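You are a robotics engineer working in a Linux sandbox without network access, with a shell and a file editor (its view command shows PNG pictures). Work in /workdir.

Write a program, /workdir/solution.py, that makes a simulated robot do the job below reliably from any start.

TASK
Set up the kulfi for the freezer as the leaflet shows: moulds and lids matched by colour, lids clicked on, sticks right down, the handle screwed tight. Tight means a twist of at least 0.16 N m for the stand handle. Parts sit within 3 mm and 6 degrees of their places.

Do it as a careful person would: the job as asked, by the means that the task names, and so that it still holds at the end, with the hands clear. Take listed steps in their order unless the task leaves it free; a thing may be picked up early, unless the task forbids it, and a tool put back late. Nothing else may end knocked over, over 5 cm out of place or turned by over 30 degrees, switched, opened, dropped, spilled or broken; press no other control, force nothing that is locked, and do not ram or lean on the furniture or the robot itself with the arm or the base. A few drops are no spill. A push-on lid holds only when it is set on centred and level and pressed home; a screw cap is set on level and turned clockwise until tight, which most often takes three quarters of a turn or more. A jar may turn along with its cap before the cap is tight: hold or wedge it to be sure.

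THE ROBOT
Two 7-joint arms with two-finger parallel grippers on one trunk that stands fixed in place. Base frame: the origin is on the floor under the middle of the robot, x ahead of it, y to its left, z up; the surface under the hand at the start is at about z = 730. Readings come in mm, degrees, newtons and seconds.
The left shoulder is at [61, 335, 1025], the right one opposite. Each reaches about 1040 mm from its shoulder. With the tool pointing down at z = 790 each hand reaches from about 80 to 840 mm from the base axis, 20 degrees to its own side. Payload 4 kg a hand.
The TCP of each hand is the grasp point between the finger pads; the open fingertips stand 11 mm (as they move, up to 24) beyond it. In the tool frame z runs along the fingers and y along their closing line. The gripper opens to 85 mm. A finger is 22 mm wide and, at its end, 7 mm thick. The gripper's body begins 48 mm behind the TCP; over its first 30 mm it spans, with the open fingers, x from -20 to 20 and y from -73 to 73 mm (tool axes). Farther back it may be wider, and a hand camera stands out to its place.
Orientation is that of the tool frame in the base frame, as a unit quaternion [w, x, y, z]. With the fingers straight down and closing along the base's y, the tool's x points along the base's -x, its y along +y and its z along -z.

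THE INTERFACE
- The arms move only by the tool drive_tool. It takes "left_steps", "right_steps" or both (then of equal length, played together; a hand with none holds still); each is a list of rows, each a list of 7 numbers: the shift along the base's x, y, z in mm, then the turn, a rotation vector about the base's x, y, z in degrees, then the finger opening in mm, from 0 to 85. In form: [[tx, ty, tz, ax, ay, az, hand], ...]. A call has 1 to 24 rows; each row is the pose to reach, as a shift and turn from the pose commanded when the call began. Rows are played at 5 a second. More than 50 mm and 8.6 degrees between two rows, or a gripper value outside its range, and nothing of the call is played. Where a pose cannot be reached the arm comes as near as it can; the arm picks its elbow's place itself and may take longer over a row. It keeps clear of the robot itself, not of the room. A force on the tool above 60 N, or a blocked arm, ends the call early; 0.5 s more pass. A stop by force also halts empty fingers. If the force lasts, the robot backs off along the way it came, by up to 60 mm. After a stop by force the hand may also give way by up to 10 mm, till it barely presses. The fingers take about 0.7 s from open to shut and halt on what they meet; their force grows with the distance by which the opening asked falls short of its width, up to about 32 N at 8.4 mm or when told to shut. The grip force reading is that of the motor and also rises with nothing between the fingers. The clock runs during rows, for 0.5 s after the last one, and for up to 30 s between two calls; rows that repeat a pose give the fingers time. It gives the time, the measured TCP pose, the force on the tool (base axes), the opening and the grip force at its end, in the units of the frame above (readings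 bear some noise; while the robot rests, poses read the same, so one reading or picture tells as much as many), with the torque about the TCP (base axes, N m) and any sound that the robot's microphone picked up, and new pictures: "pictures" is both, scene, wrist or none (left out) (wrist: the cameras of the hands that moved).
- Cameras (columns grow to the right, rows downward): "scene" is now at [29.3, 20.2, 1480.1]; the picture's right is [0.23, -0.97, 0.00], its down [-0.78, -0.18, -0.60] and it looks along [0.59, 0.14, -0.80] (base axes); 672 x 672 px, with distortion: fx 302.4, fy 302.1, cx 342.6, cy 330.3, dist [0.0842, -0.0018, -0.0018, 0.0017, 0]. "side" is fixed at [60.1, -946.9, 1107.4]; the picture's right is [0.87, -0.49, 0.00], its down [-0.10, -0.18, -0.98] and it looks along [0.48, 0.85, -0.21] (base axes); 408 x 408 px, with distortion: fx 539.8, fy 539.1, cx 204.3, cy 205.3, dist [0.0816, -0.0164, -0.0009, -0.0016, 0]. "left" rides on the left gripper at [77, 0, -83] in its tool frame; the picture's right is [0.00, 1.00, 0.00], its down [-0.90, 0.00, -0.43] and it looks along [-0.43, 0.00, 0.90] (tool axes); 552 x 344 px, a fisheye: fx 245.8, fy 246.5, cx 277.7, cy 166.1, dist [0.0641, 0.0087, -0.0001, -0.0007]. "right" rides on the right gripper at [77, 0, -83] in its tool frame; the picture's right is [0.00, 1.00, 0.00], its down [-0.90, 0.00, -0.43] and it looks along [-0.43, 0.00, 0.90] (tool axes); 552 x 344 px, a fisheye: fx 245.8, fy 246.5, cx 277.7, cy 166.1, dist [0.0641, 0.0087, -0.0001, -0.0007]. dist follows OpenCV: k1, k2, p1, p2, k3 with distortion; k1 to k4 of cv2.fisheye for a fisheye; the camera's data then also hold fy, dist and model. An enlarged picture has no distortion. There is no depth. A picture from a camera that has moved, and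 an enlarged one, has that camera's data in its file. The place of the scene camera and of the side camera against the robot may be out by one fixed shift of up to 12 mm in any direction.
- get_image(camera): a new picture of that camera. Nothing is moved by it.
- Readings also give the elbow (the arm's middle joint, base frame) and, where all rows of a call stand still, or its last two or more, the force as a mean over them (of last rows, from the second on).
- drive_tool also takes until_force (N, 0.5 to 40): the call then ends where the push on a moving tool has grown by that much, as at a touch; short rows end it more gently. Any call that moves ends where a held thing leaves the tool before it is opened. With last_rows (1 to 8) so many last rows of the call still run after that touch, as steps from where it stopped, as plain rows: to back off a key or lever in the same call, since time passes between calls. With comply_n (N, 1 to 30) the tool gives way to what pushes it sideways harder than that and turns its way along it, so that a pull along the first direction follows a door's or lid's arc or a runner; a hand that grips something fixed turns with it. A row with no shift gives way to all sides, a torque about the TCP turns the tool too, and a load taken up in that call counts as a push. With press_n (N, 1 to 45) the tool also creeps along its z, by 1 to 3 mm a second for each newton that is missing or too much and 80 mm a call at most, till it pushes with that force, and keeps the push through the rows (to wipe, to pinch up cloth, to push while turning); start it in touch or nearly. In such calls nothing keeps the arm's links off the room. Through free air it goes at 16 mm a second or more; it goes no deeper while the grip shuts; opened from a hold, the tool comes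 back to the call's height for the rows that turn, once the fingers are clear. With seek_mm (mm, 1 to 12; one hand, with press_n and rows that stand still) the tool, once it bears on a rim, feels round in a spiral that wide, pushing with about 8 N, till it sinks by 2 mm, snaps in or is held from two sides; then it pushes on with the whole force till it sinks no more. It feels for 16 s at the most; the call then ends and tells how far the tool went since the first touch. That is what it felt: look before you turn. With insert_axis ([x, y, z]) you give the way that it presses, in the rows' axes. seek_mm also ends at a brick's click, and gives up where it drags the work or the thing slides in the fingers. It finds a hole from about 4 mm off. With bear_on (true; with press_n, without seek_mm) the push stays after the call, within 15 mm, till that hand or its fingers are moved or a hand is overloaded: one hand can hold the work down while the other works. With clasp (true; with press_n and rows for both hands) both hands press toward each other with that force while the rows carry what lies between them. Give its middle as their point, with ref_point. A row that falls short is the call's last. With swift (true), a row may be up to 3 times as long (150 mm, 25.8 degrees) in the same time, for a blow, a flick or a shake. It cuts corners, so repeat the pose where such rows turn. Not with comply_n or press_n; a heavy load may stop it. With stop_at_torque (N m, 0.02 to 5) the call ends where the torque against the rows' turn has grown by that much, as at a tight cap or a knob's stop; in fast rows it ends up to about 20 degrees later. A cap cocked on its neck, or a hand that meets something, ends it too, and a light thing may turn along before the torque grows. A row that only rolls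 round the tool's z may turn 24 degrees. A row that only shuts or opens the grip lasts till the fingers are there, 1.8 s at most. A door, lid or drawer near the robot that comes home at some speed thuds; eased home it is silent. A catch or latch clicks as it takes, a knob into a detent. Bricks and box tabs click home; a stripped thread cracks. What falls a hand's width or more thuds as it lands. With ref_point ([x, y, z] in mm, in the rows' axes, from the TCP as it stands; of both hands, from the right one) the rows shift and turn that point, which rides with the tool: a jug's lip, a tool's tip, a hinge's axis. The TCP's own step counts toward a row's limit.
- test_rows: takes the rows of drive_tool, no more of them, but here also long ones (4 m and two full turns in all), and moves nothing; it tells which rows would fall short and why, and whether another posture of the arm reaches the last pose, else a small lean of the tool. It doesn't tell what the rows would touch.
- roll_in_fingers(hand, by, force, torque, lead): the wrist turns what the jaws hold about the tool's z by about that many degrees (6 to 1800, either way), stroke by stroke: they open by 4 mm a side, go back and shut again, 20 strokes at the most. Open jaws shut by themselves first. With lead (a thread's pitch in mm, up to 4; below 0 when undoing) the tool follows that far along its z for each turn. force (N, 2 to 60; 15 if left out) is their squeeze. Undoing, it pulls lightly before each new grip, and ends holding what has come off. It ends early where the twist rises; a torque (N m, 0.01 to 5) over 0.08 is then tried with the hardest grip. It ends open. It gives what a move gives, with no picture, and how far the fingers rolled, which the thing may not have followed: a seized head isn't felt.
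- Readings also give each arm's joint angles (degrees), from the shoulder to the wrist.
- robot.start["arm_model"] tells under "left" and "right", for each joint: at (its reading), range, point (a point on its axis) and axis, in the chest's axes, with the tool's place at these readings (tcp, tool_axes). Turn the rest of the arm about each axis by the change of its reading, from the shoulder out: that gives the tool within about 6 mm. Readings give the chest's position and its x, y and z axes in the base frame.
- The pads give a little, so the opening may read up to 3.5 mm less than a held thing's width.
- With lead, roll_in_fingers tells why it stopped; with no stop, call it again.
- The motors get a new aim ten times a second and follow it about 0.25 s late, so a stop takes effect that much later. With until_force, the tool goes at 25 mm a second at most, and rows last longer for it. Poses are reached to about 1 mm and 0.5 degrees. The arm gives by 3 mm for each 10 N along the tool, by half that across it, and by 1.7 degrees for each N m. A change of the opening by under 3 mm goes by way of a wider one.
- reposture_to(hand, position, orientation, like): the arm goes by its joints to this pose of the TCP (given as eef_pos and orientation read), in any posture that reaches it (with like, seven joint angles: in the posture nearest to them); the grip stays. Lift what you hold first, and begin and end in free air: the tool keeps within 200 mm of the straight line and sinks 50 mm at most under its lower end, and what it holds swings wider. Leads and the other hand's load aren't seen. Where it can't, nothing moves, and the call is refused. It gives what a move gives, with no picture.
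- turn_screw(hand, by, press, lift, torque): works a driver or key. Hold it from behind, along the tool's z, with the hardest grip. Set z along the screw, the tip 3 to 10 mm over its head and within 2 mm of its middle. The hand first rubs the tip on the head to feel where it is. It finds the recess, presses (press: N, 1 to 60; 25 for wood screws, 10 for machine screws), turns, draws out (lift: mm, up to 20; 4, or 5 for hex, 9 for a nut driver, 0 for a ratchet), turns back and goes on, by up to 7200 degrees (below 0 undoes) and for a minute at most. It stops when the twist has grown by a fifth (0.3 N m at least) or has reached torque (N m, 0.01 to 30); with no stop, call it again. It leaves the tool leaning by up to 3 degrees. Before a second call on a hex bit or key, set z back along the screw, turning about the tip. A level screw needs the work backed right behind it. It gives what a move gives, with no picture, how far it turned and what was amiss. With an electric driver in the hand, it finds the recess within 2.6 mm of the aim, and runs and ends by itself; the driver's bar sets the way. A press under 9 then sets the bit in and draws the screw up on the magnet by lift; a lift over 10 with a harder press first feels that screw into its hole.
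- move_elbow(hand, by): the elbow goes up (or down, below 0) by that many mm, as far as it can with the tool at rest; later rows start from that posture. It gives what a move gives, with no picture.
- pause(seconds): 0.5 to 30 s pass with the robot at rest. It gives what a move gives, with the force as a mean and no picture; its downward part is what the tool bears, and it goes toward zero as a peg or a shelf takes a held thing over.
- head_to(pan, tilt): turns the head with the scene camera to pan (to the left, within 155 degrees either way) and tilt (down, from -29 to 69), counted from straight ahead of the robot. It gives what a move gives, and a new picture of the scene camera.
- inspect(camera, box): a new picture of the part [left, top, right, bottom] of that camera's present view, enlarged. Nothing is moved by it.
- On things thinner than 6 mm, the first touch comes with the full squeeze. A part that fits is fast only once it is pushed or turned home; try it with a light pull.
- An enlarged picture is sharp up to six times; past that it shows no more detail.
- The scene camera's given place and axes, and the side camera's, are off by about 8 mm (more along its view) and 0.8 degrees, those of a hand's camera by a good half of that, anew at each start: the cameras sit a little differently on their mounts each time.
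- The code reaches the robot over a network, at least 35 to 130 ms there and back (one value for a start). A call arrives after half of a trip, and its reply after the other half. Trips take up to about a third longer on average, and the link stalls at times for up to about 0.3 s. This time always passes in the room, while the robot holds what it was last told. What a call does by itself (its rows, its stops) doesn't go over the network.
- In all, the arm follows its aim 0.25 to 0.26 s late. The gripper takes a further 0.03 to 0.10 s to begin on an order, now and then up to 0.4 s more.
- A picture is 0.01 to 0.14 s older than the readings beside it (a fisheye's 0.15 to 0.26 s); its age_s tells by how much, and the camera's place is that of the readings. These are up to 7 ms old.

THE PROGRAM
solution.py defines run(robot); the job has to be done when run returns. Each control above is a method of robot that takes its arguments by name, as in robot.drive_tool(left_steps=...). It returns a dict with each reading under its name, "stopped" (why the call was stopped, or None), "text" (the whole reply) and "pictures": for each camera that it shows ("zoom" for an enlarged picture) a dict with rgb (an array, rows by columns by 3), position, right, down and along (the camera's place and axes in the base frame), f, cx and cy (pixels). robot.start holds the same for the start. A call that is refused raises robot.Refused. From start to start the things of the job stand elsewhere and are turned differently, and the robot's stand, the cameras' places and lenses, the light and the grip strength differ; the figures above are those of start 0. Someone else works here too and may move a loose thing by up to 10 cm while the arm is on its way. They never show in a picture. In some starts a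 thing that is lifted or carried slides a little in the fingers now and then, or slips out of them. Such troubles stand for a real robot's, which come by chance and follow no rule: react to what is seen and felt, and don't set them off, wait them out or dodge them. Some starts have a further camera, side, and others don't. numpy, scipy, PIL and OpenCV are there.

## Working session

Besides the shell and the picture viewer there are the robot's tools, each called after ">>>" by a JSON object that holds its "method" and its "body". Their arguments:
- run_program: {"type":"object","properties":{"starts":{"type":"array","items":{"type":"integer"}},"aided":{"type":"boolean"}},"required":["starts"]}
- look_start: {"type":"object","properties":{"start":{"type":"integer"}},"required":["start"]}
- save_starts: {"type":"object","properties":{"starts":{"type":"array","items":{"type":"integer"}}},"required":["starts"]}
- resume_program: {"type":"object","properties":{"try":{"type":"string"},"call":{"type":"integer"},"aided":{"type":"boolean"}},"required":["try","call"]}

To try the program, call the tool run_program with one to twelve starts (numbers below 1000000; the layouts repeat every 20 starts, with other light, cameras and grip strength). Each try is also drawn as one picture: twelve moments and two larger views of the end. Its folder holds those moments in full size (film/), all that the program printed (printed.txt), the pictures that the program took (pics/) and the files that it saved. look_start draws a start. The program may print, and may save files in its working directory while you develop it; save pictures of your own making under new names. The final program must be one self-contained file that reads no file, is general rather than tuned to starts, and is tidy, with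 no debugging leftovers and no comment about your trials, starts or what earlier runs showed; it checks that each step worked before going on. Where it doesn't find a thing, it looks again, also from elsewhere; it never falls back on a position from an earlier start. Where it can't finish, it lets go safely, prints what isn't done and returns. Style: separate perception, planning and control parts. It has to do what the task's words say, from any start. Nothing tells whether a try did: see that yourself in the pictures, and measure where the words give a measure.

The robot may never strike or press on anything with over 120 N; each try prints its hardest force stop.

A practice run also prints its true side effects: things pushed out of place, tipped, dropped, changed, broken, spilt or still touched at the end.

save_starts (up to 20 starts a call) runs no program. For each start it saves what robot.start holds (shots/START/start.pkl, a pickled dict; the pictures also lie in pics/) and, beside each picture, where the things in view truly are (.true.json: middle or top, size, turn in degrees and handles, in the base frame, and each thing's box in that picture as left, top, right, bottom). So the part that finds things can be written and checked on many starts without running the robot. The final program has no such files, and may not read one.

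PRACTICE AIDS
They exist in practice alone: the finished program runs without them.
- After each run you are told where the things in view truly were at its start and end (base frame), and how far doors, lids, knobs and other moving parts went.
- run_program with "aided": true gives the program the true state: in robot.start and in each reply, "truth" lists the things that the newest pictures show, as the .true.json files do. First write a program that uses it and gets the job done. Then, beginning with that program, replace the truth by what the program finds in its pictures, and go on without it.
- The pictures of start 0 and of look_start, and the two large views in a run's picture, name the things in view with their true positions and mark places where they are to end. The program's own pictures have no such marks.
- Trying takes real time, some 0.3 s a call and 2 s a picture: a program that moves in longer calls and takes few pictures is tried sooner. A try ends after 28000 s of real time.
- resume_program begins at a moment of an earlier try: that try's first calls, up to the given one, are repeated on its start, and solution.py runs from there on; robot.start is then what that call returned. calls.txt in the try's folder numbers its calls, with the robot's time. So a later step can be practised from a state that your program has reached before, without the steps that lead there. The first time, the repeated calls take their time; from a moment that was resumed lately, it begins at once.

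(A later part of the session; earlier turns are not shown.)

```bash
cd /workdir/dev; cat src/50_job.py dbg.py off.py
```

```text
# ======================================================================================
# Control: the job
# ======================================================================================

SEARCH_AREA = grid(np.arange(450, 1060, 2.5), np.arange(-450, 780, 2.5))
STATIONS = {"left": [(520, 480, 1130, 0, 32, 0), (630, 330, 1090, 0, 8, 0), (520, 160, 1130, 0, 32, 0)],
            "right": [(630, -250, 1090, 0, 8, 0), (520, -160, 1130, 0, 32, 0), (620, -30, 1080, 0, 8, 0)]}
PARKS = {"left": (400, 430, 1120, 0, 25, 0), "right": (400, -430, 1120, 0, 25, 0)}
SETTLE = 3                                      # rows at rest before a picture
TIGHT = 0.35                                    # N m, with a good margin over the 0.16 asked for


class Job:
    def __init__(self, robot):
        readings = dict(robot.start)
        self.hands = {side: Hand(robot, side, readings) for side in SIDES}
        self.stand = Stand(TABLE * UP, 0.0)
        self.loose = []
        self.board = np.zeros((0, 4))
        self.calibrated = set()
        self.busy_side = None

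    # ---- getting about -----------------------------------------------------------------

    def scenery(self, but=None):
        parts = [*self.stand.frame(), *self.stand.contents(), *self.loose]
        return [part for part in parts if part is not but]

    def columns(self, but=None):
        stud = (*self.stand.middle[:2], 14, TABLE + STUD_TOP)
        return np.r_[columns_of(self.scenery(but)), [stud], self.board]

    def travel(self, hand, goal, **options):
        goal = np.array(goal, float)
        hand.go(*plan_way(hand.pose, goal, hand.body(), self.columns()), **options)

    def park(self, hand):
        if not hand.parked:
            self.travel(hand, PARKS[hand.side])
            hand.parked = True

    def take_turn(self, side):
        """Gets the other hand out of the way."""
        for hand in self.hands.values():
            if hand.side != side:
                self.park(hand)
        self.busy_side = side
        return self.hands[side]

    # ---- looking round -----------------------------------------------------------------

    def survey(self):
        """Looks at the whole table with both hands and finds everything anew."""
        views = []
        for side in SIDES:
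            hand = self.take_turn(side)
            hand.opening = 85.0
            for station in STATIONS[side]:
                self.travel(hand, station, rest=SETTLE)
                views.append(hand.look())
            if side not in self.calibrated:
                self.calibrate(hand, views)
        find_stand(views, self.stand, SEARCH_AREA)
        fit_stand(views, self.stand, windows=(5, 3, 2.5))
        self.board = find_board(views, self.stand, SEARCH_AREA)
        self.loose = find_standing(views, self.stand, self.board, SEARCH_AREA)

    def calibrate(self, hand, views):
        """Finds how the hand's camera sits on its mount, from the stand seen in several ways."""
        if not self.calibrated:
            find_stand(views, self.stand, SEARCH_AREA)
        views = [view for view in views if view.camera is hand.camera]
        rings = self.stand.middle + SEATS["ring"] * UP
        for distance, lean, spin in ((290, 5, 70), (250, 10, 0), (290, 5, -70)):
            pose = plan_look(hand.shoulder, hand.camera, rings, distance, lean, spin)
            if pose is not None:
                self.travel(hand, pose, rest=SETTLE)
                views.append(hand.look(rings, 115))
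        if not fit_stand(views, self.stand, calibrate=True, windows=(30, 20, 12, 6, 3, 2.5)):
            raise Trouble(f"the {hand.side} camera does not make out the stand")
        self.calibrated.add(hand.side)

    def refind_stand(self, hand):
        """Looks for the stand from higher up, round where it last was."""
        rings = self.stand.middle + SEATS["ring"] * UP
        lean = int(max(hand.pose[4], 20))
        pose = plan_look(hand.shoulder, hand.camera, rings + 50 * bearing(180), 400, lean, 0)
        self.travel(hand, STATIONS[hand.side][-1] if pose is None else pose, rest=SETTLE)
        view = hand.look(size=300)
        span = np.arange(-220, 221, 2.5)
        find_stand([view], self.stand, grid(rings[0] + span, rings[1] + span))
        fit_stand([view], self.stand)

    # ---- taking a part and putting it in -----------------------------------------------

    def pick(self, hand, part, pose):
        grip, others = GRIPS[part.kind], self.scenery(but=part)
        hand.opening = grip.wide
        hover = part.at(part.length)[2] + 48
        self.travel(hand, at_height(pose, hover), rest=SETTLE)
        view = hand.look(part.at(0.85 * part.length), 55)
        seen = fit_standing([view], find_near(view, part, others, hidden_below(part)), others)
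        if seen.score < 0.5:
            raise Trouble(f"the {part.name} is no longer where it was seen")
        pose = grip_pose(seen, pose[3], pose[4])
        hand.go(at_height(pose, hover - 12), pose, step=10, until_force=6)
        hand.set_fingers(0)
        if abs(hand.read("finger_gap") - grip.width) > 3.5:
            raise Trouble(f"the fingers did not close on the {part.name}")
        self.loose.remove(part)
        hand.held = seen

    def sight(self, hand, slot, pose):
        """Measures the load in the fingers, and returns it as it would be when seated."""
        kind, grip = hand.load.kind, GRIPS[hand.load.kind]
        for _ in range(3):
            seat = self.stand.seat(kind, slot)
            post = upright_pose(pose, hand.load, seat.at(grip.entry + 22) - grip.standoff * bearing(pose[3]))
            post[2] = max(post[2], clear_height(post, hand.body(), self.columns()))
            self.travel(hand, post, rest=SETTLE)
            view = hand.look(size=330)
            held = find_held(view, hand.held, hand.held.at(grip.height), self.scenery())
            if held.score > 0.45:
                hand.held = held
            stand_seen = fit_stand([view], self.stand, [hand.held])
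            seat = self.stand.seat(kind, slot)
            if kind in ("mould", "handle"):
                if stand_seen:
                    return seat
            else:
                under = self.stand.seat(STEPS[STEPS.index(kind) - 1], slot)
                others = [part for part in self.scenery() if apart(part.foot, under.foot) > 1] + [hand.held]
                floor = under.at(under.length - 20)[2]
                under = fit([view], [find_near(view, under, others, floor, radius=5)],
                            freedom_of(3, 3, 0.5, 0, 0, 0), others, floor, windows=(6, 4, 2.5))[0]
                if under.score > 0.5:
                    return replace(seat, foot=np.r_[under.foot[:2], seat.foot[2]])
            self.refind_stand(hand)
        raise Trouble(f"the place for the {hand.load.name} cannot be made out")

    def insert(self, hand, seat, pose, feel):
        """Lowers the load into its seat. Returns whether it got right down."""
        grip = GRIPS[seat.kind]
        entry = upright_pose(pose, hand.load, seat.at(grip.entry + 5))
        self.travel(hand, entry, step=20, rest=1)
        hand.trim(entry, 1.2 if seat.kind == "mould" else 0.45)
        bottom = shifted(entry, -(grip.entry + 5 + 3) * UP)
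        hand.follow([bottom], step=2.5 if grip.entry < 20 else 5, until_force=4, rest=1)

        def proud():
            return hand.held.foot[2] - seat.foot[2]

        if seat.kind == "lid":
            snapped = hand.press(15, **({"seek_mm": 3} if feel else {}))
            if not snapped and proud() < 7:
                snapped = hand.press(21)
            return snapped or proud() < 1.0
        allowed = 7.5 if seat.kind == "handle" else 2.5
        if feel and proud() > allowed:
            hand.press(9, seek_mm=4)
            hand.follow([at_height(hand.pose, bottom[2])], step=5, until_force=4, rest=1)
        return proud() < allowed

    def put_in(self, hand, slot, pose):
        kind = hand.load.kind
        for attempt in range(4):
            seat = self.sight(hand, slot, pose)
            if self.insert(hand, seat, pose, feel=attempt > 1):
                break
        else:
            raise Trouble(f"the {seat.name} does not go into its place")
        if kind == "handle":
            self.screw(hand)
            self.stand.has_handle = True
        else:
            self.stand.slots[slot].append(kind)
        hand.set_fingers(GRIPS[kind].loose)

    # ---- the handle --------------------------------------------------------------------

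    def screw(self, hand):
        """Turns the handle, which is held on the stud, clockwise in strokes till it is tight."""
        handle, lean = replace(hand.held, axes=np.eye(3)), hand.pose[4]
        ahead, stroke = heading(hand.shoulder, handle.foot), screw_stroke(hand.shoulder, handle, lean)
        offset, roll = hand.load.at(GRIPS["handle"].height), hand.pose[5]
        knob = hand.held.at(GRIPS["handle"].height)

        def arc(start, end, sink=0.0, step=7.5):
            poses = []
            for yaw in np.linspace(start, end, int(np.ceil(abs(end - start) / step - 1e-6)) + 1)[1:]:
                pose = np.r_[0, 0, 0, yaw, lean, roll]
                pose[:3] = knob - sink * UP - tool_axes(pose) @ offset
                poses.append(pose)
            return poses

        first, last = ahead + stroke / 2, ahead - stroke / 2
        hand.drive(arc(hand.pose[3], first))
        turned = 0.0
        while turned < 2700:
            start = hand.pose[3]
            stopped = hand.drive(arc(start, last, sink=1.5), stop_at_torque=0.2)["stopped"]
            turned += start - hand.pose[3]
            if stopped and self.tighten(hand, arc, last - 20):
                return
            if hand.pose[3] < last + 15:
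                load = hand.load
                hand.set_fingers(GRIPS["handle"].loose)
                hand.drive(arc(hand.pose[3], first, step=15), swift=True)
                hand.set_fingers(0)
                hand.load = load
        raise Trouble("the handle does not come tight")

    def tighten(self, hand, arc, limit):
        """Turns on in small steps while pressing down. Returns whether the twist got to TIGHT."""
        for _ in range(12):
            yaw = hand.pose[3]
            if yaw < limit:
                break
            hand.drive(arc(yaw, yaw - 2, sink=2.5) * 4)
            if hand.read("wrist_torque")[2] > TIGHT:
                return True
        return False

    # ---- the whole ---------------------------------------------------------------------

    def do_step(self, kind):
        shoulders = {side: hand.shoulder for side, hand in self.hands.items()}
        while self.stand.vacancies(kind):
            parts = [part for part in self.loose if part.kind == kind]
            transfer = plan_transfer(shoulders, self.stand, kind, parts, self.columns, self.busy_side)
            if transfer is None:
                raise Trouble(f"no {kind} is in sight and in reach")
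            hand = self.take_turn(transfer.side)
            self.pick(hand, transfer.part, transfer.take)
            self.put_in(hand, transfer.slot, transfer.put)

    def recover(self):
        for hand in self.hands.values():
            if hand.load is not None:
                raise Trouble("still holding")
        hand = self.hands[self.busy_side]
        if hand.opening == 0:
            hand.set_fingers(min(85.0, float(hand.read("finger_gap")) + 12))
        self.survey()

    def do_all(self):
        self.survey()
        for kind in STEPS:
            for attempt in range(3):
                try:
                    self.do_step(kind)
                    break
                except Trouble as trouble:
                    print(trouble)
                    self.recover()
            else:
                raise Trouble("gave up")
        self.take_turn(None)


def run(robot):
    Job(robot).do_all()


# ---------------- development hooks ----------------
import pickle as _pk, time as _tm, traceback as _tb, json as _js
np.set_printoptions(suppress=True, precision=2, linewidth=220)
_LOG = open("log.txt", "w"); _S = {"n": 0, "r": None, "aided": False, "t0": _tm.time()}
def _log(*a):
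    print("%6.1f" % (_S["r"]["t"] if _S["r"] else 0), *a, file=_LOG, flush=True)
def _p(p): return "%s(%.1f,%.1f,%.1f t%.1f s%.2f)" % (p.name, *p.foot, p.tilt, p.score)
_drive = Hand.drive
def _drive2(self, poses, **o):
    _S["r"] = self.readings
    try:
        r = _drive(self, poses, **o)
    finally:
        r = self.readings
        extra = [l[:150] for l in r["text"].split("\n") if not l.startswith(("t:", "left_", "right_", "chest", "head pan")) and "joints allow" not in l]
        _log(" drive", self.side[0], len(poses), o or "", "->", np.round(self.pose, 1), "miss", np.round((poses[-1] - self.pose)[:3], 1), "gap", float(self.read("finger_gap")), "F", self.read("wrist_force"), "Tz", float(self.read("wrist_torque")[2]), "elb", self.read("elbow").astype(int), *extra)
    return r
Hand.drive = _drive2
_look = Hand.look
def _look2(self, *a, **k):
    v = _look(self, *a, **k); _S["n"] += 1; v.n = _S["n"]
    cv2.imwrite("v%03d.png" % v.n, v.picture["rgb"][:, :, ::-1])
    _pk.dump(dict(pic={k: x for k, x in v.picture.items() if k != "rgb"}, side=self.side, pose=v.pose, gap=v.gap, error=self.camera.error, load=None if self.load is None else vars(self.held), job=_state()), open("v%03d.pkl" % v.n, "wb"))
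    _log("LOOK", v.n); return v
Hand.look = _look2
def _state():
    j = _S.get("job")
    return j and dict(stand=vars(j.stand), loose=[vars(p) for p in j.loose], board=j.board, errors={s: h.camera.error for s, h in j.hands.items()})
_init = Job.__init__
def _init2(self, robot):
    _init(self, robot); _S["job"] = self
Job.__init__ = _init2
_fit = fit
def fit(views, parts, *a, **k):
    r = _fit(views, parts, *a, **k)
    if len(parts) > 1: _log("   fit", [v.n for v in views], _p(r[0]), "moved", np.round(r[0].foot - parts[0].foot, 1), np.array([p.score for p in r]), views[0].camera.error if k.get("calibrate") else "")
    elif len(views) < 3: _log("   fit", [v.n for v in views], _p(r[0]), "moved", np.round(r[0].foot - parts[0].foot, 1), "axis", np.round(np.degrees(r[0].axis[:2]), 1))
    return r
def _wrap(name, show=lambda self, r: ""):
    if not hasattr(Job, name): return
    f = getattr(Job, name)
    def g(self, *a, **k):
        _log(">>", name, *[_p(x) if isinstance(x, Part) else x.side if isinstance(x, Hand) else np.round(x, 1) if isinstance(x, np.ndarray) else x if isinstance(x, (int, str, float)) else "" for x in a])
        try: r = f(self, *a, **k)
        except Exception as e:
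            _log("!!", name, type(e).__name__, e); raise
        _log("<<", name, show(self, r)); return r
    setattr(Job, name, g)
_wrap("survey", lambda s, r: "stand %s %.1f board %d " % (s.stand.middle, s.stand.yaw, len(s.board)) + " ".join(_p(p) for p in s.loose))
for _n in ("pick", "put_in", "insert", "screw", "tighten", "inspect", "stand_up", "recover", "set_down", "sight", "refind_stand"): _wrap(_n)
_run = run
def run(robot):
    try: _run(robot)
    except Exception:
        _log(_tb.format_exc()); print(_tb.format_exc()[-150:])
    _log("real", _tm.time() - _S["t0"])
import sys,glob,json,time,pickle
import numpy as np
np.set_printoptions(suppress=True,precision=2,linewidth=200)
for f in sorted(glob.glob('/workdir/dev/src/*.py')): exec(compile(open(f).read(),f,'exec'))
def loadpic(path):
    d=json.load(open(path[:-4]+'.json'))
    d={k:(np.array(v) if isinstance(v,list) else v) for k,v in d.items()}
    d['rgb']=cv2.imread(path)[:,:,::-1].copy(); return d
class Cam0:
    def __init__(s): s.error=np.zeros(6)
def toolpose(p):
    a=np.radians(25.5); y=p['right']; z=np.cos(a)*p['along']-np.sin(a)*p['down']; x=np.cross(y,z)
    R=np.c_[x,y,z]; e=Rotation.from_matrix(R*[1,-1,-1]).as_euler('ZYX',degrees=True)
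    return np.r_[p['position']-R@[77,0,-83],e[0],-e[1],e[2]]
def mkview(path,cam,gap): p=loadpic(path); return View(p,cam,toolpose(p),gap)
def draw(view,parts,others=(),floor=-1e9,k=1):
    im=cv2.resize(view.picture['rgb'][:,:,::-1].copy(),None,fx=k,fy=k)
    for p in parts:
        pts,n=outline(p,view.eye,min(3,p.radius/1.5),[o for o in (*parts,*others) if o is not p],floor)
        if not len(pts): continue
        hid=view.behind_fingers(pts)
        for q,h in zip(view.project(pts),hid): cv2.circle(im,tuple(int(x) for x in np.round((q+.5)*k-.5).clip(-999,9999)),1 if k>1 else 0,(0,0,255) if h else (255,255,0),-1)
    return im
def sheet(ims,cols,out='/workdir/dev/v/a.png',scale=1):
    ims=list(ims)+[np.zeros_like(ims[0])]*(-len(ims)%cols)
    cv2.imwrite(out,cv2.resize(np.vstack([np.hstack(ims[i:i+cols]) for i in range(0,len(ims),cols)]),None,fx=scale,fy=scale,interpolation=cv2.INTER_AREA))
def rundir(r): return glob.glob(f'/workdir/runs/{r}')[0]
def getview(d,n,cams=None):
    k=pickle.load(open(f'{rundir(d)}/v{n:03d}.pkl','rb')); pic=dict(k['pic'],rgb=cv2.imread(f'{rundir(d)}/v{n:03d}.png')[:,:,::-1].copy())
    if cams is None: c=Cam0(); c.error=k['error']
    else: c=cams[k['side']]
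    v=View(pic,c,k['pose'],k['gap']); v.n=n; v.k=k; v.load=k['load'] and Part(**k['load'])
    if k['job']: v.stand=Stand(**k['job']['stand']); v.loose=[Part(**p) for p in k['job']['loose']]
    return v
def P_(p): return "%s(%.1f,%.1f,%.1f t%.1f s%.2f)" % (p.name, *p.foot, p.tilt, p.score)
```

>>> {"method": "run_program", "body": {"starts": [1,2], "aided": true}}

```text
start 1: the program ran to its end; ended at 417 s after 166 calls; force stops 0; side effects: none; picture: runs/019_start1/film.png
truly, at the start (base frame, mm): kulfi stand middle [690.0, 253.0, 764.0], turned -87.0 degrees; green kulfi mould middle [753.0, 452.0, 774.0], turned -180.0 degrees; kulfi stick middle [552.0, 100.0, 798.0], turned -90.0 degrees; orange kulfi mould middle [517.0, 408.0, 774.0], turned -79.0 degrees; kulfi stick middle [552.0, 65.0, 798.0], turned -90.0 degrees; pink kulfi mould middle [521.0, 568.0, 774.0], turned 178.0 degrees; kulfi stick middle [552.0, 28.0, 798.0], turned -90.0 degrees; green kulfi mould middle [560.0, 468.0, 779.0], turned -90.0 degrees; kulfi stick middle [551.0, -8.0, 798.0], turned -90.0 degrees; orange kulfi mould middle [650.0, 390.0, 779.0], turned -90.0 degrees; kulfi stick middle [551.0, -44.0, 798.0], turned -90.0 degrees; pink kulfi mould middle [724.0, 577.0, 774.0], turned 75.0 degrees; kulfi stick middle [551.0, -80.0, 798.0], turned -90.0 degrees; green mould lid middle [706.0, -91.0, 739.0], turned 165.0 degrees; orange mould lid middle [672.0, 17.0, 739.0], turned 147.0 degrees; pink mould lid middle [741.0, 101.0, 739.0], turned 163.0 degrees
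truly, at the end (base frame, mm): kulfi stand middle [690.0, 253.0, 764.0], turned -87.0 degrees; green kulfi mould middle [687.0, 315.0, 779.0], turned 169.0 degrees; kulfi stick middle [552.0, 100.0, 798.0], turned -90.0 degrees; orange kulfi mould middle [634.0, 281.0, 779.0], turned -94.0 degrees; kulfi stick middle [552.0, 65.0, 798.0], turned -90.0 degrees; pink kulfi mould middle [638.0, 219.0, 779.0], turned 100.0 degrees; kulfi stick middle [552.0, 28.0, 798.0], turned -90.0 degrees; green kulfi mould middle [694.0, 190.0, 779.0], turned -119.0 degrees; kulfi stick middle [551.0, -8.0, 798.0], turned -90.0 degrees; orange kulfi mould middle [745.0, 224.0, 779.0], turned -45.0 degrees; kulfi stick middle [551.0, -44.0, 798.0], turned -90.0 degrees; pink kulfi mould middle [744.0, 288.0, 779.0], turned 51.0 degrees; kulfi stick middle [551.0, -80.0, 798.0], turned -90.0 degrees; green mould lid middle [694.0, 190.0, 823.0], turned -175.0 degrees; orange mould lid middle [745.0, 224.0, 823.0], turned 174.0 degrees; pink mould lid middle [638.0, 219.0, 823.0], turned -175.0 degrees
the left hand was stopped: out of reach
the left hand was stopped: out of reach
the right hand was stopped: out of reach
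n
    Job(robot).do_all()
    ~~~~~~~~~~~~~~~~~^^
  File "solution.py", line 1144, in do_all
    raise Trouble("gave up")
<run_path>.Trouble: gave up

start 2: the program ran to its end; ended at 323 s after 131 calls; force stops 0; side effects: none; picture: runs/019_start2/film.png
truly, at the start (base frame, mm): kulfi stand middle [694.0, 95.0, 764.0], turned -91.0 degrees; green kulfi mould middle [650.0, 318.0, 779.0], turned -90.0 degrees; kulfi stick middle [544.0, -69.0, 798.0], turned -87.0 degrees; orange kulfi mould middle [545.0, 160.0, 774.0], turned 106.0 degrees; kulfi stick middle [546.0, -105.0, 798.0], turned -87.0 degrees; pink kulfi mould middle [530.0, 484.0, 774.0], turned 147.0 degrees; kulfi stick middle [549.0, -141.0, 798.0], turned -87.0 degrees; green kulfi mould middle [560.0, 318.0, 779.0], turned -90.0 degrees; kulfi stick middle [551.0, -177.0, 798.0], turned -87.0 degrees; orange kulfi mould middle [717.0, 254.0, 774.0], turned -77.0 degrees; kulfi stick middle [553.0, -212.0, 798.0], turned -87.0 degrees; pink kulfi mould middle [773.0, 369.0, 774.0], turned 30.0 degrees; kulfi stick middle [555.0, -248.0, 798.0], turned -87.0 degrees; green mould lid middle [670.0, -248.0, 739.0], turned -72.0 degrees; orange mould lid middle [633.0, -171.0, 739.0], turned -177.0 degrees; pink mould lid middle [782.0, -63.0, 739.0], turned -53.0 degrees
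truly, at the end (base frame, mm): kulfi stand middle [694.0, 95.0, 764.0], turned -91.0 degrees; green kulfi mould middle [693.0, 33.0, 779.0], turned -111.0 degrees; kulfi stick middle [544.0, -69.0, 798.0], turned -87.0 degrees; orange kulfi mould middle [641.0, 127.0, 779.0], turned 99.0 degrees; kulfi stick middle [546.0, -105.0, 798.0], turned -87.0 degrees; pink kulfi mould middle [639.0, 66.0, 779.0], turned 53.0 degrees; kulfi stick middle [549.0, -141.0, 798.0], turned -87.0 degrees; green kulfi mould middle [695.0, 158.0, 779.0], turned -104.0 degrees; kulfi stick middle [551.0, -177.0, 798.0], turned -87.0 degrees; orange kulfi mould middle [749.0, 63.0, 779.0], turned -33.0 degrees; kulfi stick middle [553.0, -212.0, 798.0], turned -87.0 degrees; pink kulfi mould middle [749.0, 126.0, 779.0], turned 10.0 degrees; kulfi stick middle [555.0, -248.0, 798.0], turned -87.0 degrees; green mould lid middle [693.0, 33.0, 823.0], turned -56.0 degrees; orange mould lid middle [633.0, -171.0, 739.0], turned -177.0 degrees; pink mould lid middle [782.0, -63.0, 739.0], turned -53.0 degrees
the left hand was stopped: out of reach
the right hand was stopped: out of reach
on.py", line 858, in go
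    raise Trouble(f"the {self.side} hand was stopped: {stopped}")
<run_path>.Trouble: the left hand was stopped: out of reach
```

```bash
cd /workdir; cut -c1-260 runs/019_start2/log.txt | head -150
```

```text
   0.0 >> survey
   5.4  drive r 24  -> [ 407.2 -428.6 1114.4   -7.2   23.8   -0.1] miss [-1.  -0.2  0.6] gap 85.3 F [ 0.3 -0.5 -0.4] Tz 0.03 elb [ -31 -449 1419]
   6.4  drive r 2  -> [ 400.6 -430.7 1119.6   -0.2   25.2    0.2] miss [-0.6  0.7  0.4] gap 85.3 F [-0.3  0.7 -0.2] Tz 0.02 elb [ -42 -473 1407]
  11.8  drive l 24  -> [ 518.4  464.  1126.2   -7.1   30.7    0.2] miss [-1.1 -0.2 -0.1] gap 85.1 F [0.4 0.2 0.2] Tz 0.0 elb [  86  343 1447]
  13.3  drive l 5  -> [ 519.8  481.1 1129.9   -0.1   32.    -0.2] miss [ 0.2 -1.1  0.1] gap 85.1 F [ 0.3 -0.1 -0.3] Tz 0.02 elb [  77  342 1442]
  13.3 LOOK 1
  15.8  drive l 9  -> [ 627.8  328.5 1089.4    0.     8.     0. ] miss [2.2 1.5 0.6] gap 85.1 F [-0.7 -0.8  0.1] Tz 0.04 elb [ 273  314 1389]
  15.8 LOOK 2
  18.4  drive l 9  -> [ 521.8  161.6 1130.8   -0.1   31.9    0. ] miss [-1.8 -1.6 -0.8] gap 85.1 F [ 0.   0.4 -0.9] Tz 0.04 elb [  90  314 1447]
  18.4 LOOK 3
  27.1  drive l 12  -> [684.8 105.7 974.3  48.9   1.6  -4.6] miss [ 1.4  1.  -0.5] gap 85.1 F [ 0.6  0.2 -1.1] Tz 0.0 elb [ 360  204 1294]
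  27.1 LOOK 4
  30.6  drive l 14  -> [669.7 102.5 933.2 -20.6  10.2   0.1] miss [-1.   0.2  0.3] gap 85.1 F [ 0.3  0.9 -0.1] Tz 0.01 elb [ 340  238 1326]
  30.6 LOOK 5
  34.1  drive l 14  -> [678.3  88.4 973.7 -91.3   1.7   4.5] miss [ 0.9 -0.6  0.1] gap 85.1 F [-0.2 -0.3  0.2] Tz -0.02 elb [ 376  247 1288]
  34.1 LOOK 6
  34.1    fit [1, 2, 3, 4, 5, 6] base(694.2,95.3,730.0 t0.0 s0.79) moved [-0.8  2.8  0. ] [0.79 0.99 0.99 0.99 0.99 0.97 0.99] [-3.8   3.2  -2.64  0.28  0.15 -0.35]
  40.6  drive l 14  -> [ 399.1  431.2 1118.6    0.2   25.    -0.3] miss [ 0.9 -1.2  1.4] gap 85.1 F [ 0.3 -0.1  0.2] Tz -0.01 elb [ -15  303 1438]
  44.0  drive r 11  -> [ 631.2 -250.7 1089.2    0.2    8.    -0.1] miss [-1.2  0.7  0.8] gap 85.3 F [-0.1  0.1  0. ] Tz 0.03 elb [ 284 -179 1346]
  44.0 LOOK 7
  46.6  drive r 8  -> [ 518.7 -161.  1129.7    0.    32.     0. ] miss [1.3 1.  0.3] gap 85.3 F [0.6 0.1 0.3] Tz -0.04 elb [  68 -276 1442]
  46.6 LOOK 8
  49.3  drive r 8  -> [ 619.8  -28.5 1080.6   -0.2    8.1    0.1] miss [ 0.2 -1.5 -0.6] gap 85.3 F [ 0.8  0.  -0.2] Tz 0.0 elb [ 283 -121 1312]
  49.3 LOOK 9
  53.8  drive r 19  -> [648.4  76.9 970.  104.8   4.9 -14. ] miss [ 1.8 -1.6 -1.6] gap 85.3 F [ 0.3 -0.6  0. ] Tz 0.01 elb [ 301 -103 1285]
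  53.8 LOOK 10
  57.4  drive r 14  -> [659.3  70.  930.   34.5  14.9   0.1] miss [-1.3  1.1  0. ] gap 85.3 F [0.  1.1 0.9] Tz 0.0 elb [ 299  -81 1267]
  57.4 LOOK 11
  60.9  drive r 14  -> [660.2  62.5 968.1 -36.3   5.   14. ] miss [-0.4 -0.2  0.5] gap 85.3 F [-0.4  0.2 -0.8] Tz 0.01 elb [ 296  -73 1264]
  60.9 LOOK 12
  60.9    fit [7, 8, 9, 10, 11, 12] base(693.3,95.7,730.0 t0.0 s0.90) moved [-0.9  0.3  0. ] [0.9  0.96 0.98 1.   0.99 0.99 0.97] [-0.3   7.25 15.59  0.21 -0.26  0.01]
  60.9    fit [1, 2, 3, 7, 8, 9] base(693.6,95.5,730.0 t0.0 s0.79) moved [1.1 0.5 0. ] [0.79 0.98 0.99 0.99 0.99 0.98 0.98] 
  60.9 << survey stand [693.64  95.53 730.  ] 88.5 board 270 green lid(670.4,-247.7,730.7 t0.0 s0.95) green lid(860.8,-243.3,730.5 t0.0 s0.90) orange lid(772.4,-160.8,731.2 t0.0 s0.96) orange lid(632.9,-170.3,731.2 t0.0 s0.93) pink lid(782.2,-62.7,731.1 t0.0 s
  60.9 >> pick right orange mould(544.8,159.7,729.6 t0.0 s0.94) [544.1 158.9 819.5  45.7  15.    0. ]
  94.8  drive r 16  -> [542.7 158.6 864.7  45.9  15.   -0.1] miss [1.4 0.3 0.9] gap 57.9 F [ 0.   0.3 -0.1] Tz -0.05 elb [ 229  -42 1278]
  94.8 LOOK 13
  94.8    fit [13] orange mould(544.3,159.9,728.7 t0.0 s0.83) moved [-0.5  0.3 -0.9] axis [0. 0.]
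  97.5  drive r 6 {'until_force': 6} -> [544.3 159.4 820.1  45.9  15.   -0.1] miss [-0.7 -0.2 -1.5] gap 57.9 F [ 0.7 -0.1  0.4] Tz 0.01 elb [ 239  -32 1260]
  98.7  drive r 1  -> [544.6 159.6 819.9  45.9  15.   -0.1] miss [-0.3 -0.2  0.2] gap 40.5 F [-0.4  0.2  0.2] Tz 0.04 elb [ 239  -29 1256]
  98.7 << pick 
  98.7 >> put_in right 1 [639.1 127.8 824.9  38.7  15.    0. ]
  98.7 >> sight right 1 [639.1 127.8 824.9  38.7  15.    0. ]
 100.8  drive r 8  -> [603.7  98.8 899.   38.5  15.1   0.1] miss [1.3 1.1 0.2] gap 40.5 F [ 0.4 -0.1 -0.9] Tz -0.02 elb [ 260  -64 1284]
 100.8 LOOK 14
 100.8    fit [14] orange mould(603.7,100.4,808.1 t0.6 s0.90) moved [0.4 0.9 0.2] axis [ 0.5 -0.3]
 100.8    fit [14] base(693.4,95.8,730.0 t0.0 s0.99) moved [-0.2  0.3  0. ] [0.99 0.99 1.   1.   0.97 0.96 0.96] 
 100.8 << sight 
 100.8 >> insert right orange mould(639.6,128.6,735.0 t0.0 s0.00) [639.1 127.8 824.9  38.7  15.    0. ]
 103.2  drive r 5  -> [639.4 128.5 881.6  38.6  15.4  -0.2] miss [-0.6 -1.1  0.3] gap 40.5 F [-0.7 -0.3 -0.8] Tz -0.03 elb [ 295  -53 1240]
 104.2  drive r 2  -> [638.6 127.3 883.1  39.2  15.3  -0.7] miss [ 0.2  0.1 -1.2] gap 40.5 F [ 0.9  0.2 -0.2] Tz 0.01 elb [ 295  -56 1238]
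 107.8  drive r 14 {'until_force': 4} -> [639.1 126.9 825.1  38.7  15.2  -0.7] miss [-0.3  0.5 -2.2] gap 40.5 F [0.2 0.3 0.7] Tz -0.01 elb [ 299  -45 1219] stopped in row 14 (right hand): the force on the tool changed by as much as was asked; the commanded pos
 107.8 << insert 
 108.8  drive r 1  -> [639.1 126.9 825.1  38.7  15.1  -0.7] miss [0. 0. 0.] gap 49.6 F [ 0.4  0.4 -0.4] Tz 0.01 elb [ 299  -45 1219]
 108.8 << put_in 
 114.0  drive r 18  -> [ 400.1 -431.1 1119.5    0.2   25.1    0.1] miss [-0.1  1.1  0.5] gap 49.6 F [-0.5  0.1 -0.4] Tz 0.01 elb [ -43 -467 1407]
 114.0 >> pick left green mould(650.4,317.9,730.9 t0.0 s0.89) [649.4 317.9 820.8  -1.7  15.    0. ]
 117.2  drive l 13  -> [651.4 317.9 866.6  -1.6  15.1   0.1] miss [-2.   0.   0.3] gap 58.5 F [-0.4  0.  -0.4] Tz -0.01 elb [ 319  340 1356]
 117.2 LOOK 15
 117.2    fit [15] green mould(651.1,317.9,733.9 t0.0 s0.67) moved [1.7 0.  3. ] axis [0. 0.]
 119.6  drive l 6 {'until_force': 6} -> [648.1 318.3 824.   -1.6  14.9   0.1] miss [ 1.9 -0.4 -0.3] gap 58.5 F [-0.3 -0.2  0.4] Tz 0.0 elb [ 339  340 1339]
 121.3  drive l 1  -> [648.  318.7 824.3  -1.6  15.1  -0. ] miss [ 0.1 -0.4 -0.3] gap 40.4 F [ 0.6 -0.8  0.4] Tz -0.05 elb [ 339  340 1339]
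 121.3 << pick 
 121.3 >> put_in left 3 [691.   33.2 824.9 -25.6  15.    0. ]
 121.3 >> sight left 3 [691.   33.2 824.9 -25.6  15.    0. ]
 124.5  drive l 13  -> [651.2  53.1 898.2 -25.9  14.8  -0. ] miss [-2.3  1.1  0.2] gap 40.4 F [-0.5  0.7 -1.7] Tz 0.01 elb [ 334  233 1330]
 124.5 LOOK 16
 124.5    fit [16] green mould(653.9,52.0,808.8 t0.2 s0.92) moved [ 0.8  0.6 -0.2] axis [0.2 0. ]
 124.5    fit [16] base(694.2,95.7,730.0 t0.0 s0.91) moved [ 0.8 -0.1  0. ] [0.91 0.95 0.65 0.82 1.   1.   0.96] 
 124.5 << sight 
 124.5 >> insert left green mould(692.6,32.7,735.0 t0.0 s0.00) [691.   33.2 824.9 -25.6  15.    0. ]
 126.8  drive l 5  -> [688.5  35.  881.6 -25.9  15.    0. ] miss [ 1.2 -1.2 -1.2] gap 40.4 F [ 0.8 -0.7 -0.7] Tz -0.01 elb [ 366  219 1294]
 127.8  drive l 2  -> [688.6  33.4 880.1 -25.3  15.    0.1] miss [1.1 0.4 0.3] gap 40.4 F [ 0.2 -0.7 -0.7] Tz 0.02 elb [ 365  214 1294]
 131.1  drive l 13 {'until_force': 4} -> [690.1  33.9 824.1 -25.8  15.4   0.3] miss [-0.4 -0.1 -2.7] gap 40.4 F [ 0.  -0.5 -0.1] Tz 0.03 elb [ 375  211 1270] stopped in row 13 (left hand): the force on the tool changed by as much as was asked; the commanded po
 131.1 << insert 
 132.1  drive l 1  -> [690.   33.9 824.  -25.8  15.4   0.3] miss [0.1 0.  0.1] gap 49.9 F [ 0.3 -0.5  0.4] Tz 0.04 elb [ 375  211 1270]
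 132.1 << put_in 
 132.1 >> pick left pink mould(773.3,368.8,729.1 t0.0 s0.88) [772.3 368.8 818.9   2.7  15.    0. ]
 136.0  drive l 13  -> [771.9 368.9 868.    2.7  14.9  -0. ] miss [ 0.4 -0.1 -2.9] gap 58.1 F [ 0.2  0.1 -0.1] Tz -0.01 elb [ 398  360 1274]
 136.0 LOOK 17
 136.0    fit [17] pink mould(774.4,368.9,731.2 t0.0 s0.74) moved [1.  0.1 2.1] axis [0. 0.]
 138.7  drive l 6 {'until_force': 6} -> [773.7 368.5 818.5   2.7  14.9  -0. ] miss [-0.4  0.4  2.6] gap 57.7 F [0.  0.3 0.1] Tz -0.03 elb [ 410  361 1256]
 140.4  drive l 1  -> [773.7 368.6 819.    2.7  14.9  -0. ] miss [ 0.  -0.1 -0.5] gap 40.6 F [-0.8  0.6 -0.1] Tz -0.01 elb [ 410  361 1256]
 140.4 << pick 
 140.4 >> put_in left 5 [748.6 126.1 824.9 -16.9  15.    0. ]
 140.4 >> sight left 5 [748.6 126.1 824.9 -16.9  15.    0. ]
 143.6  drive l 13  -> [706.4 138.7 900.9 -16.7  14.9  -0.4] miss [-0.6  0.1 -0.1] gap 40.6 F [-0.2  1.1 -0.5] Tz -0.03 elb [ 355  264 1317]
 143.6 LOOK 18
 143.6    fit [18] pink mould(706.1,138.1,811.4 t0.4 s0.96) moved [-0.6 -0.2 -3.5] axis [0.4 0.2]
 143.6    fit [18] base(693.9,95.1,730.0 t0.0 s0.89) moved [-0.4 -0.6  0. ] [0.89 0.9  0.   0.93 0.88 1.   0.99] 
 143.6 << sight 
 143.6 >> insert left pink mould(749.2,125.2,735.0 t0.0 s0.00) [748.6 126.1 824.9 -16.9  15.    0. ]
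 146.3  drive l 7  -> [748.2 125.  879.4 -16.7  15.2   0.3] miss [0.7 0.4 1.1] gap 40.6 F [ 0.1  0.4 -0.8] Tz 0.05 elb [ 389  249 1275]
 149.8  drive l 13 {'until_force': 4} -> [749.3 125.4 823.8 -17.3  15.3   0.2] miss [-0.4  0.  -2.3] gap 40.6 F [ 0.6 -0.2 -0.1] Tz -0.01 elb [ 402  249 1251] stopped in row 13 (left hand): the force on the tool changed by as much as was asked; the commanded p
 149.8 << insert 
 150.8  drive l 1  -> [749.3 125.4 823.8 -17.3  15.3   0.2] miss [0. 0. 0.] gap 49.5 F [-0.9  0.3 -0.1] Tz 0.0 elb [ 402  249 1251]
 150.8 << put_in 
 150.8 >> pick left green mould(560.4,318.1,729.9 t0.0 s0.86) [559.3 318.2 819.7  -1.9  15.    0. ]
 154.9  drive l 12  -> [557.8 316.3 865.5  -2.   14.9  -0.1] miss [1.5 1.9 0.4] gap 57.7 F [-0.2 -0.6  1. ] Tz 0.0 elb [ 262  339 1393]
 154.9 LOOK 19
 154.9    fit [19] green mould(560.1,317.5,733.8 t0.0 s0.73) moved [1.7 0.4 4. ] axis [0. 0.]
 157.3  drive l 6 {'until_force': 6} -> [560.2 318.8 823.4  -2.   14.9  -0.1] miss [-1.2 -1.2  0.3] gap 57.7 F [ 0.3 -0.6 -0.4] Tz -0.01 elb [ 294  339 1375]
 159.0  drive l 1  -> [560.2 318.7 823.4  -2.   14.9  -0.1] miss [0.  0.1 0. ] gap 40.9 F [ 0.   0.1 -0.5] Tz 0.0 elb [ 294  339 1375]
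 159.0 << pick 
 159.0 >> put_in left 0 [694.4 158.4 824.9 -15.6  15.    0. ]
 159.0 >> sight left 0 [694.4 158.4 824.9 -15.6  15.    0. ]
 161.8  drive l 11  -> [652.5 170.5 929.7 -15.4  15.3   0.1] miss [-0.   0.8 -2.1] gap 40.9 F [-0.2  0.1 -1.1] Tz -0.02 elb [ 303  288 1362]
 161.8 LOOK 20
 161.8    fit [20] green mould(653.7,170.1,841.5 t0.1 s0.94) moved [ 0.2  0.8 -0.1] axis [0.1 0.1]
 161.8    fit [20] base(694.2,95.2,730.0 t0.0 s0.96) moved [0.4 0.1 0. ] [0.96 0.97 0.95 0.98 0.96 0.96 0.89] 
 161.8 << sight 
 161.8 >> insert left green mould(695.9,158.2,735.0 t0.0 s0.00) [694.4 158.4 824.9 -15.6  15.    0. ]
 164.5  drive l 7  -> [695.9 160.6 877.3 -15.9  15.2   0. ] miss [-1.4 -2.2  1.9] gap 40.9 F [-0.3 -0.4 -1.4] Tz -0.02 elb [ 352  276 1319]
 165.5  drive l 2  -> [694.5 158.4 880.5 -15.4  15.    0.5] miss [ 0.  -0.  -1.3] gap 40.9 F [-0.3  0.  -1. ] Tz 0.0 elb [ 353  272 1320]
 169.0  drive l 14 {'until_force': 4} -> [694.2 157.8 823.4 -15.9  15.7   0.3] miss [ 0.3  0.6 -3.2] gap 40.9 F [ 0.9 -0.3  0.1] Tz 0.01 elb [ 369  266 1299] stopped in row 14 (left hand): the force on the tool changed by as much as was asked; the commanded po
 169.0 << insert 
 170.0  drive l 1  -> [694.2 157.8 823.3 -15.9  15.8   0.2] miss [0.  0.  0.1] gap 49.4 F [ 0.3  0.5 -1.1] Tz -0.01 elb [ 369  266 1299]
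 170.0 << put_in 
 170.0 >> pick left pink mould(529.8,484.3,730.2 t0.0 s0.87) [528.8 484.  820.   17.7  15.    0. ]
 174.3  drive l 14  -> [529.  483.1 866.8  17.5  15.2  -0. ] miss [-0.2  0.9 -0.6] gap 57.6 F [ 0.4  1.  -0.1] Tz 0.0 elb [ 249  396 1394]
 174.3 LOOK 21
 174.3    fit [21] pink mould(529.9,484.1,729.2 t0.0 s0.71) moved [ 0.1 -0.2 -0.9] axis [0. 0.]
 177.0  drive l 6 {'until_force': 6} -> [528.4 483.7 817.8  18.   14.7   0.1] miss [0.5 0.1 1.3] gap 57.6 F [ 0.5 -0.1  0.1] Tz 0.0 elb [ 279  408 1373]
 178.7  drive l 1  -> [528.6 483.9 819.   18.   14.7   0. ] miss [-0.2 -0.2 -1.2] gap 40.0 F [-0.1 -0.4  0.4] Tz -0.03 elb [ 283  408 1375]
 178.7 << pick 
 178.7 >> put_in left 2 [638.6  66.1 824.9 -75.1  15.    0. ]
 178.7 >> sight left 2 [638.6  66.1 824.9 -75.1  15.    0. ]
 183.3  drive l 20  -> [626.4 109.8 926.9 -75.   14.6   0. ] miss [0.7 0.1 0.9] gap 40.0 F [-0.1 -0.2 -0.3] Tz 0.01 elb [ 349  334 1331]
 183.3 LOOK 22
 183.3    fit [22] pink mould(627.7,108.5,838.5 t0.6 s0.92) moved [ 0.7  1.5 -1.6] axis [ 0.  -0.6]
 183.3    fit [22] base(694.4,95.2,730.0 t0.0 s0.99) moved [ 0.2 -0.   0. ] [0.99 0.77 0.94 1.   0.92 0.98 0.95] 
 183.3 << sight 
 183.3 >> insert left pink mould(639.1,65.1,735.0 t0.0 s0.00) [638.6  66.1 824.9 -75.1  15.    0. ]
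 185.9  drive l 7  -> [639.3  68.3 880.1 -75.4  15.2  -0.2] miss [-1.6 -1.  -0.7] gap 40.0 F [-0.4 -0.1 -0.4] Tz -0.02 elb [ 378  309 1296]
 186.9  drive l 2  -> [637.1  67.  880.1 -74.9  15.2  -0.1] miss [ 0.6  0.3 -0.7] gap 40.0 F [ 0.3  0.5 -0.4] Tz 0.04 elb [ 375  307 1301]
 190.1  drive l 13 {'until_force': 4} -> [638.2  66.7 824.1 -74.9  15.3   0. ] miss [-0.5  0.6 -3.7] gap 40.0 F [-0.6 -0.6  0.2] Tz 0.01 elb [ 395  304 1276] stopped in row 13 (left hand): the force on the tool changed by as much as was asked; the commanded po
 190.1 << insert 
 191.1  drive l 1  -> [638.2  66.7 824.  -74.9  15.3  -0.1] miss [0.  0.  0.1] gap 50.3 F [-1.1  0.  -0.3] Tz 0.01 elb [ 395  304 1276]
 191.1 << put_in 
 191.1 >> pick left orange mould(717.0,253.9,729.4 t0.0 s0.95) [715.6 254.1 819.2  -7.1  20.    0. ]
 195.2  drive l 15  -> [714.9 253.8 864.7  -7.2  20.   -0.1] miss [0.7 0.3 0.7] gap 58.7 F [ 1.  -0.7  0.2] Tz 0.0 elb [ 349  308 1328]
 195.2 LOOK 23
 195.2    fit [23] orange mould(717.5,254.1,728.2 t0.0 s0.70) moved [ 0.5  0.2 -1.2] axis [0. 0.]
 197.8  drive l 6 {'until_force': 6} -> [717.1 254.9 818.7  -6.9  20.1   0.2] miss [-1.  -0.6 -0.7] gap 58.7 F [ 0.5 -0.1 -0.5] Tz -0.01 elb [ 371  304 1308]
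 199.5  drive l 1  -> [717.  254.8 818.8  -6.9  20.1   0.3] miss [ 0.1  0.1 -0.1] gap 39.3 F [-0.3 -0.3 -0.6] Tz 0.0 elb [ 371  303 1309]
 199.5 << pick 
 199.5 >> put_in left 4 [747.1  61.4 824.8  38.3  20.    0. ]
 199.5 >> sight left 4 [747.1  61.4 824.8  38.3  20.    0. ]
 202.9  drive l 14  -> [711.5  35.2 928.   38.1  20.    0.1] miss [ 0.6 -0.7  0.6] gap 39.3 F [ 0.   0.8 -1.6] Tz -0.02 elb [ 349  111 1238]
 202.9 LOOK 24
 202.9    fit [24] orange mould(712.2,34.9,837.4 t0.2 s0.95) moved [ 6.8  5.5 -0.4] axis [-0.2  0. ]
```

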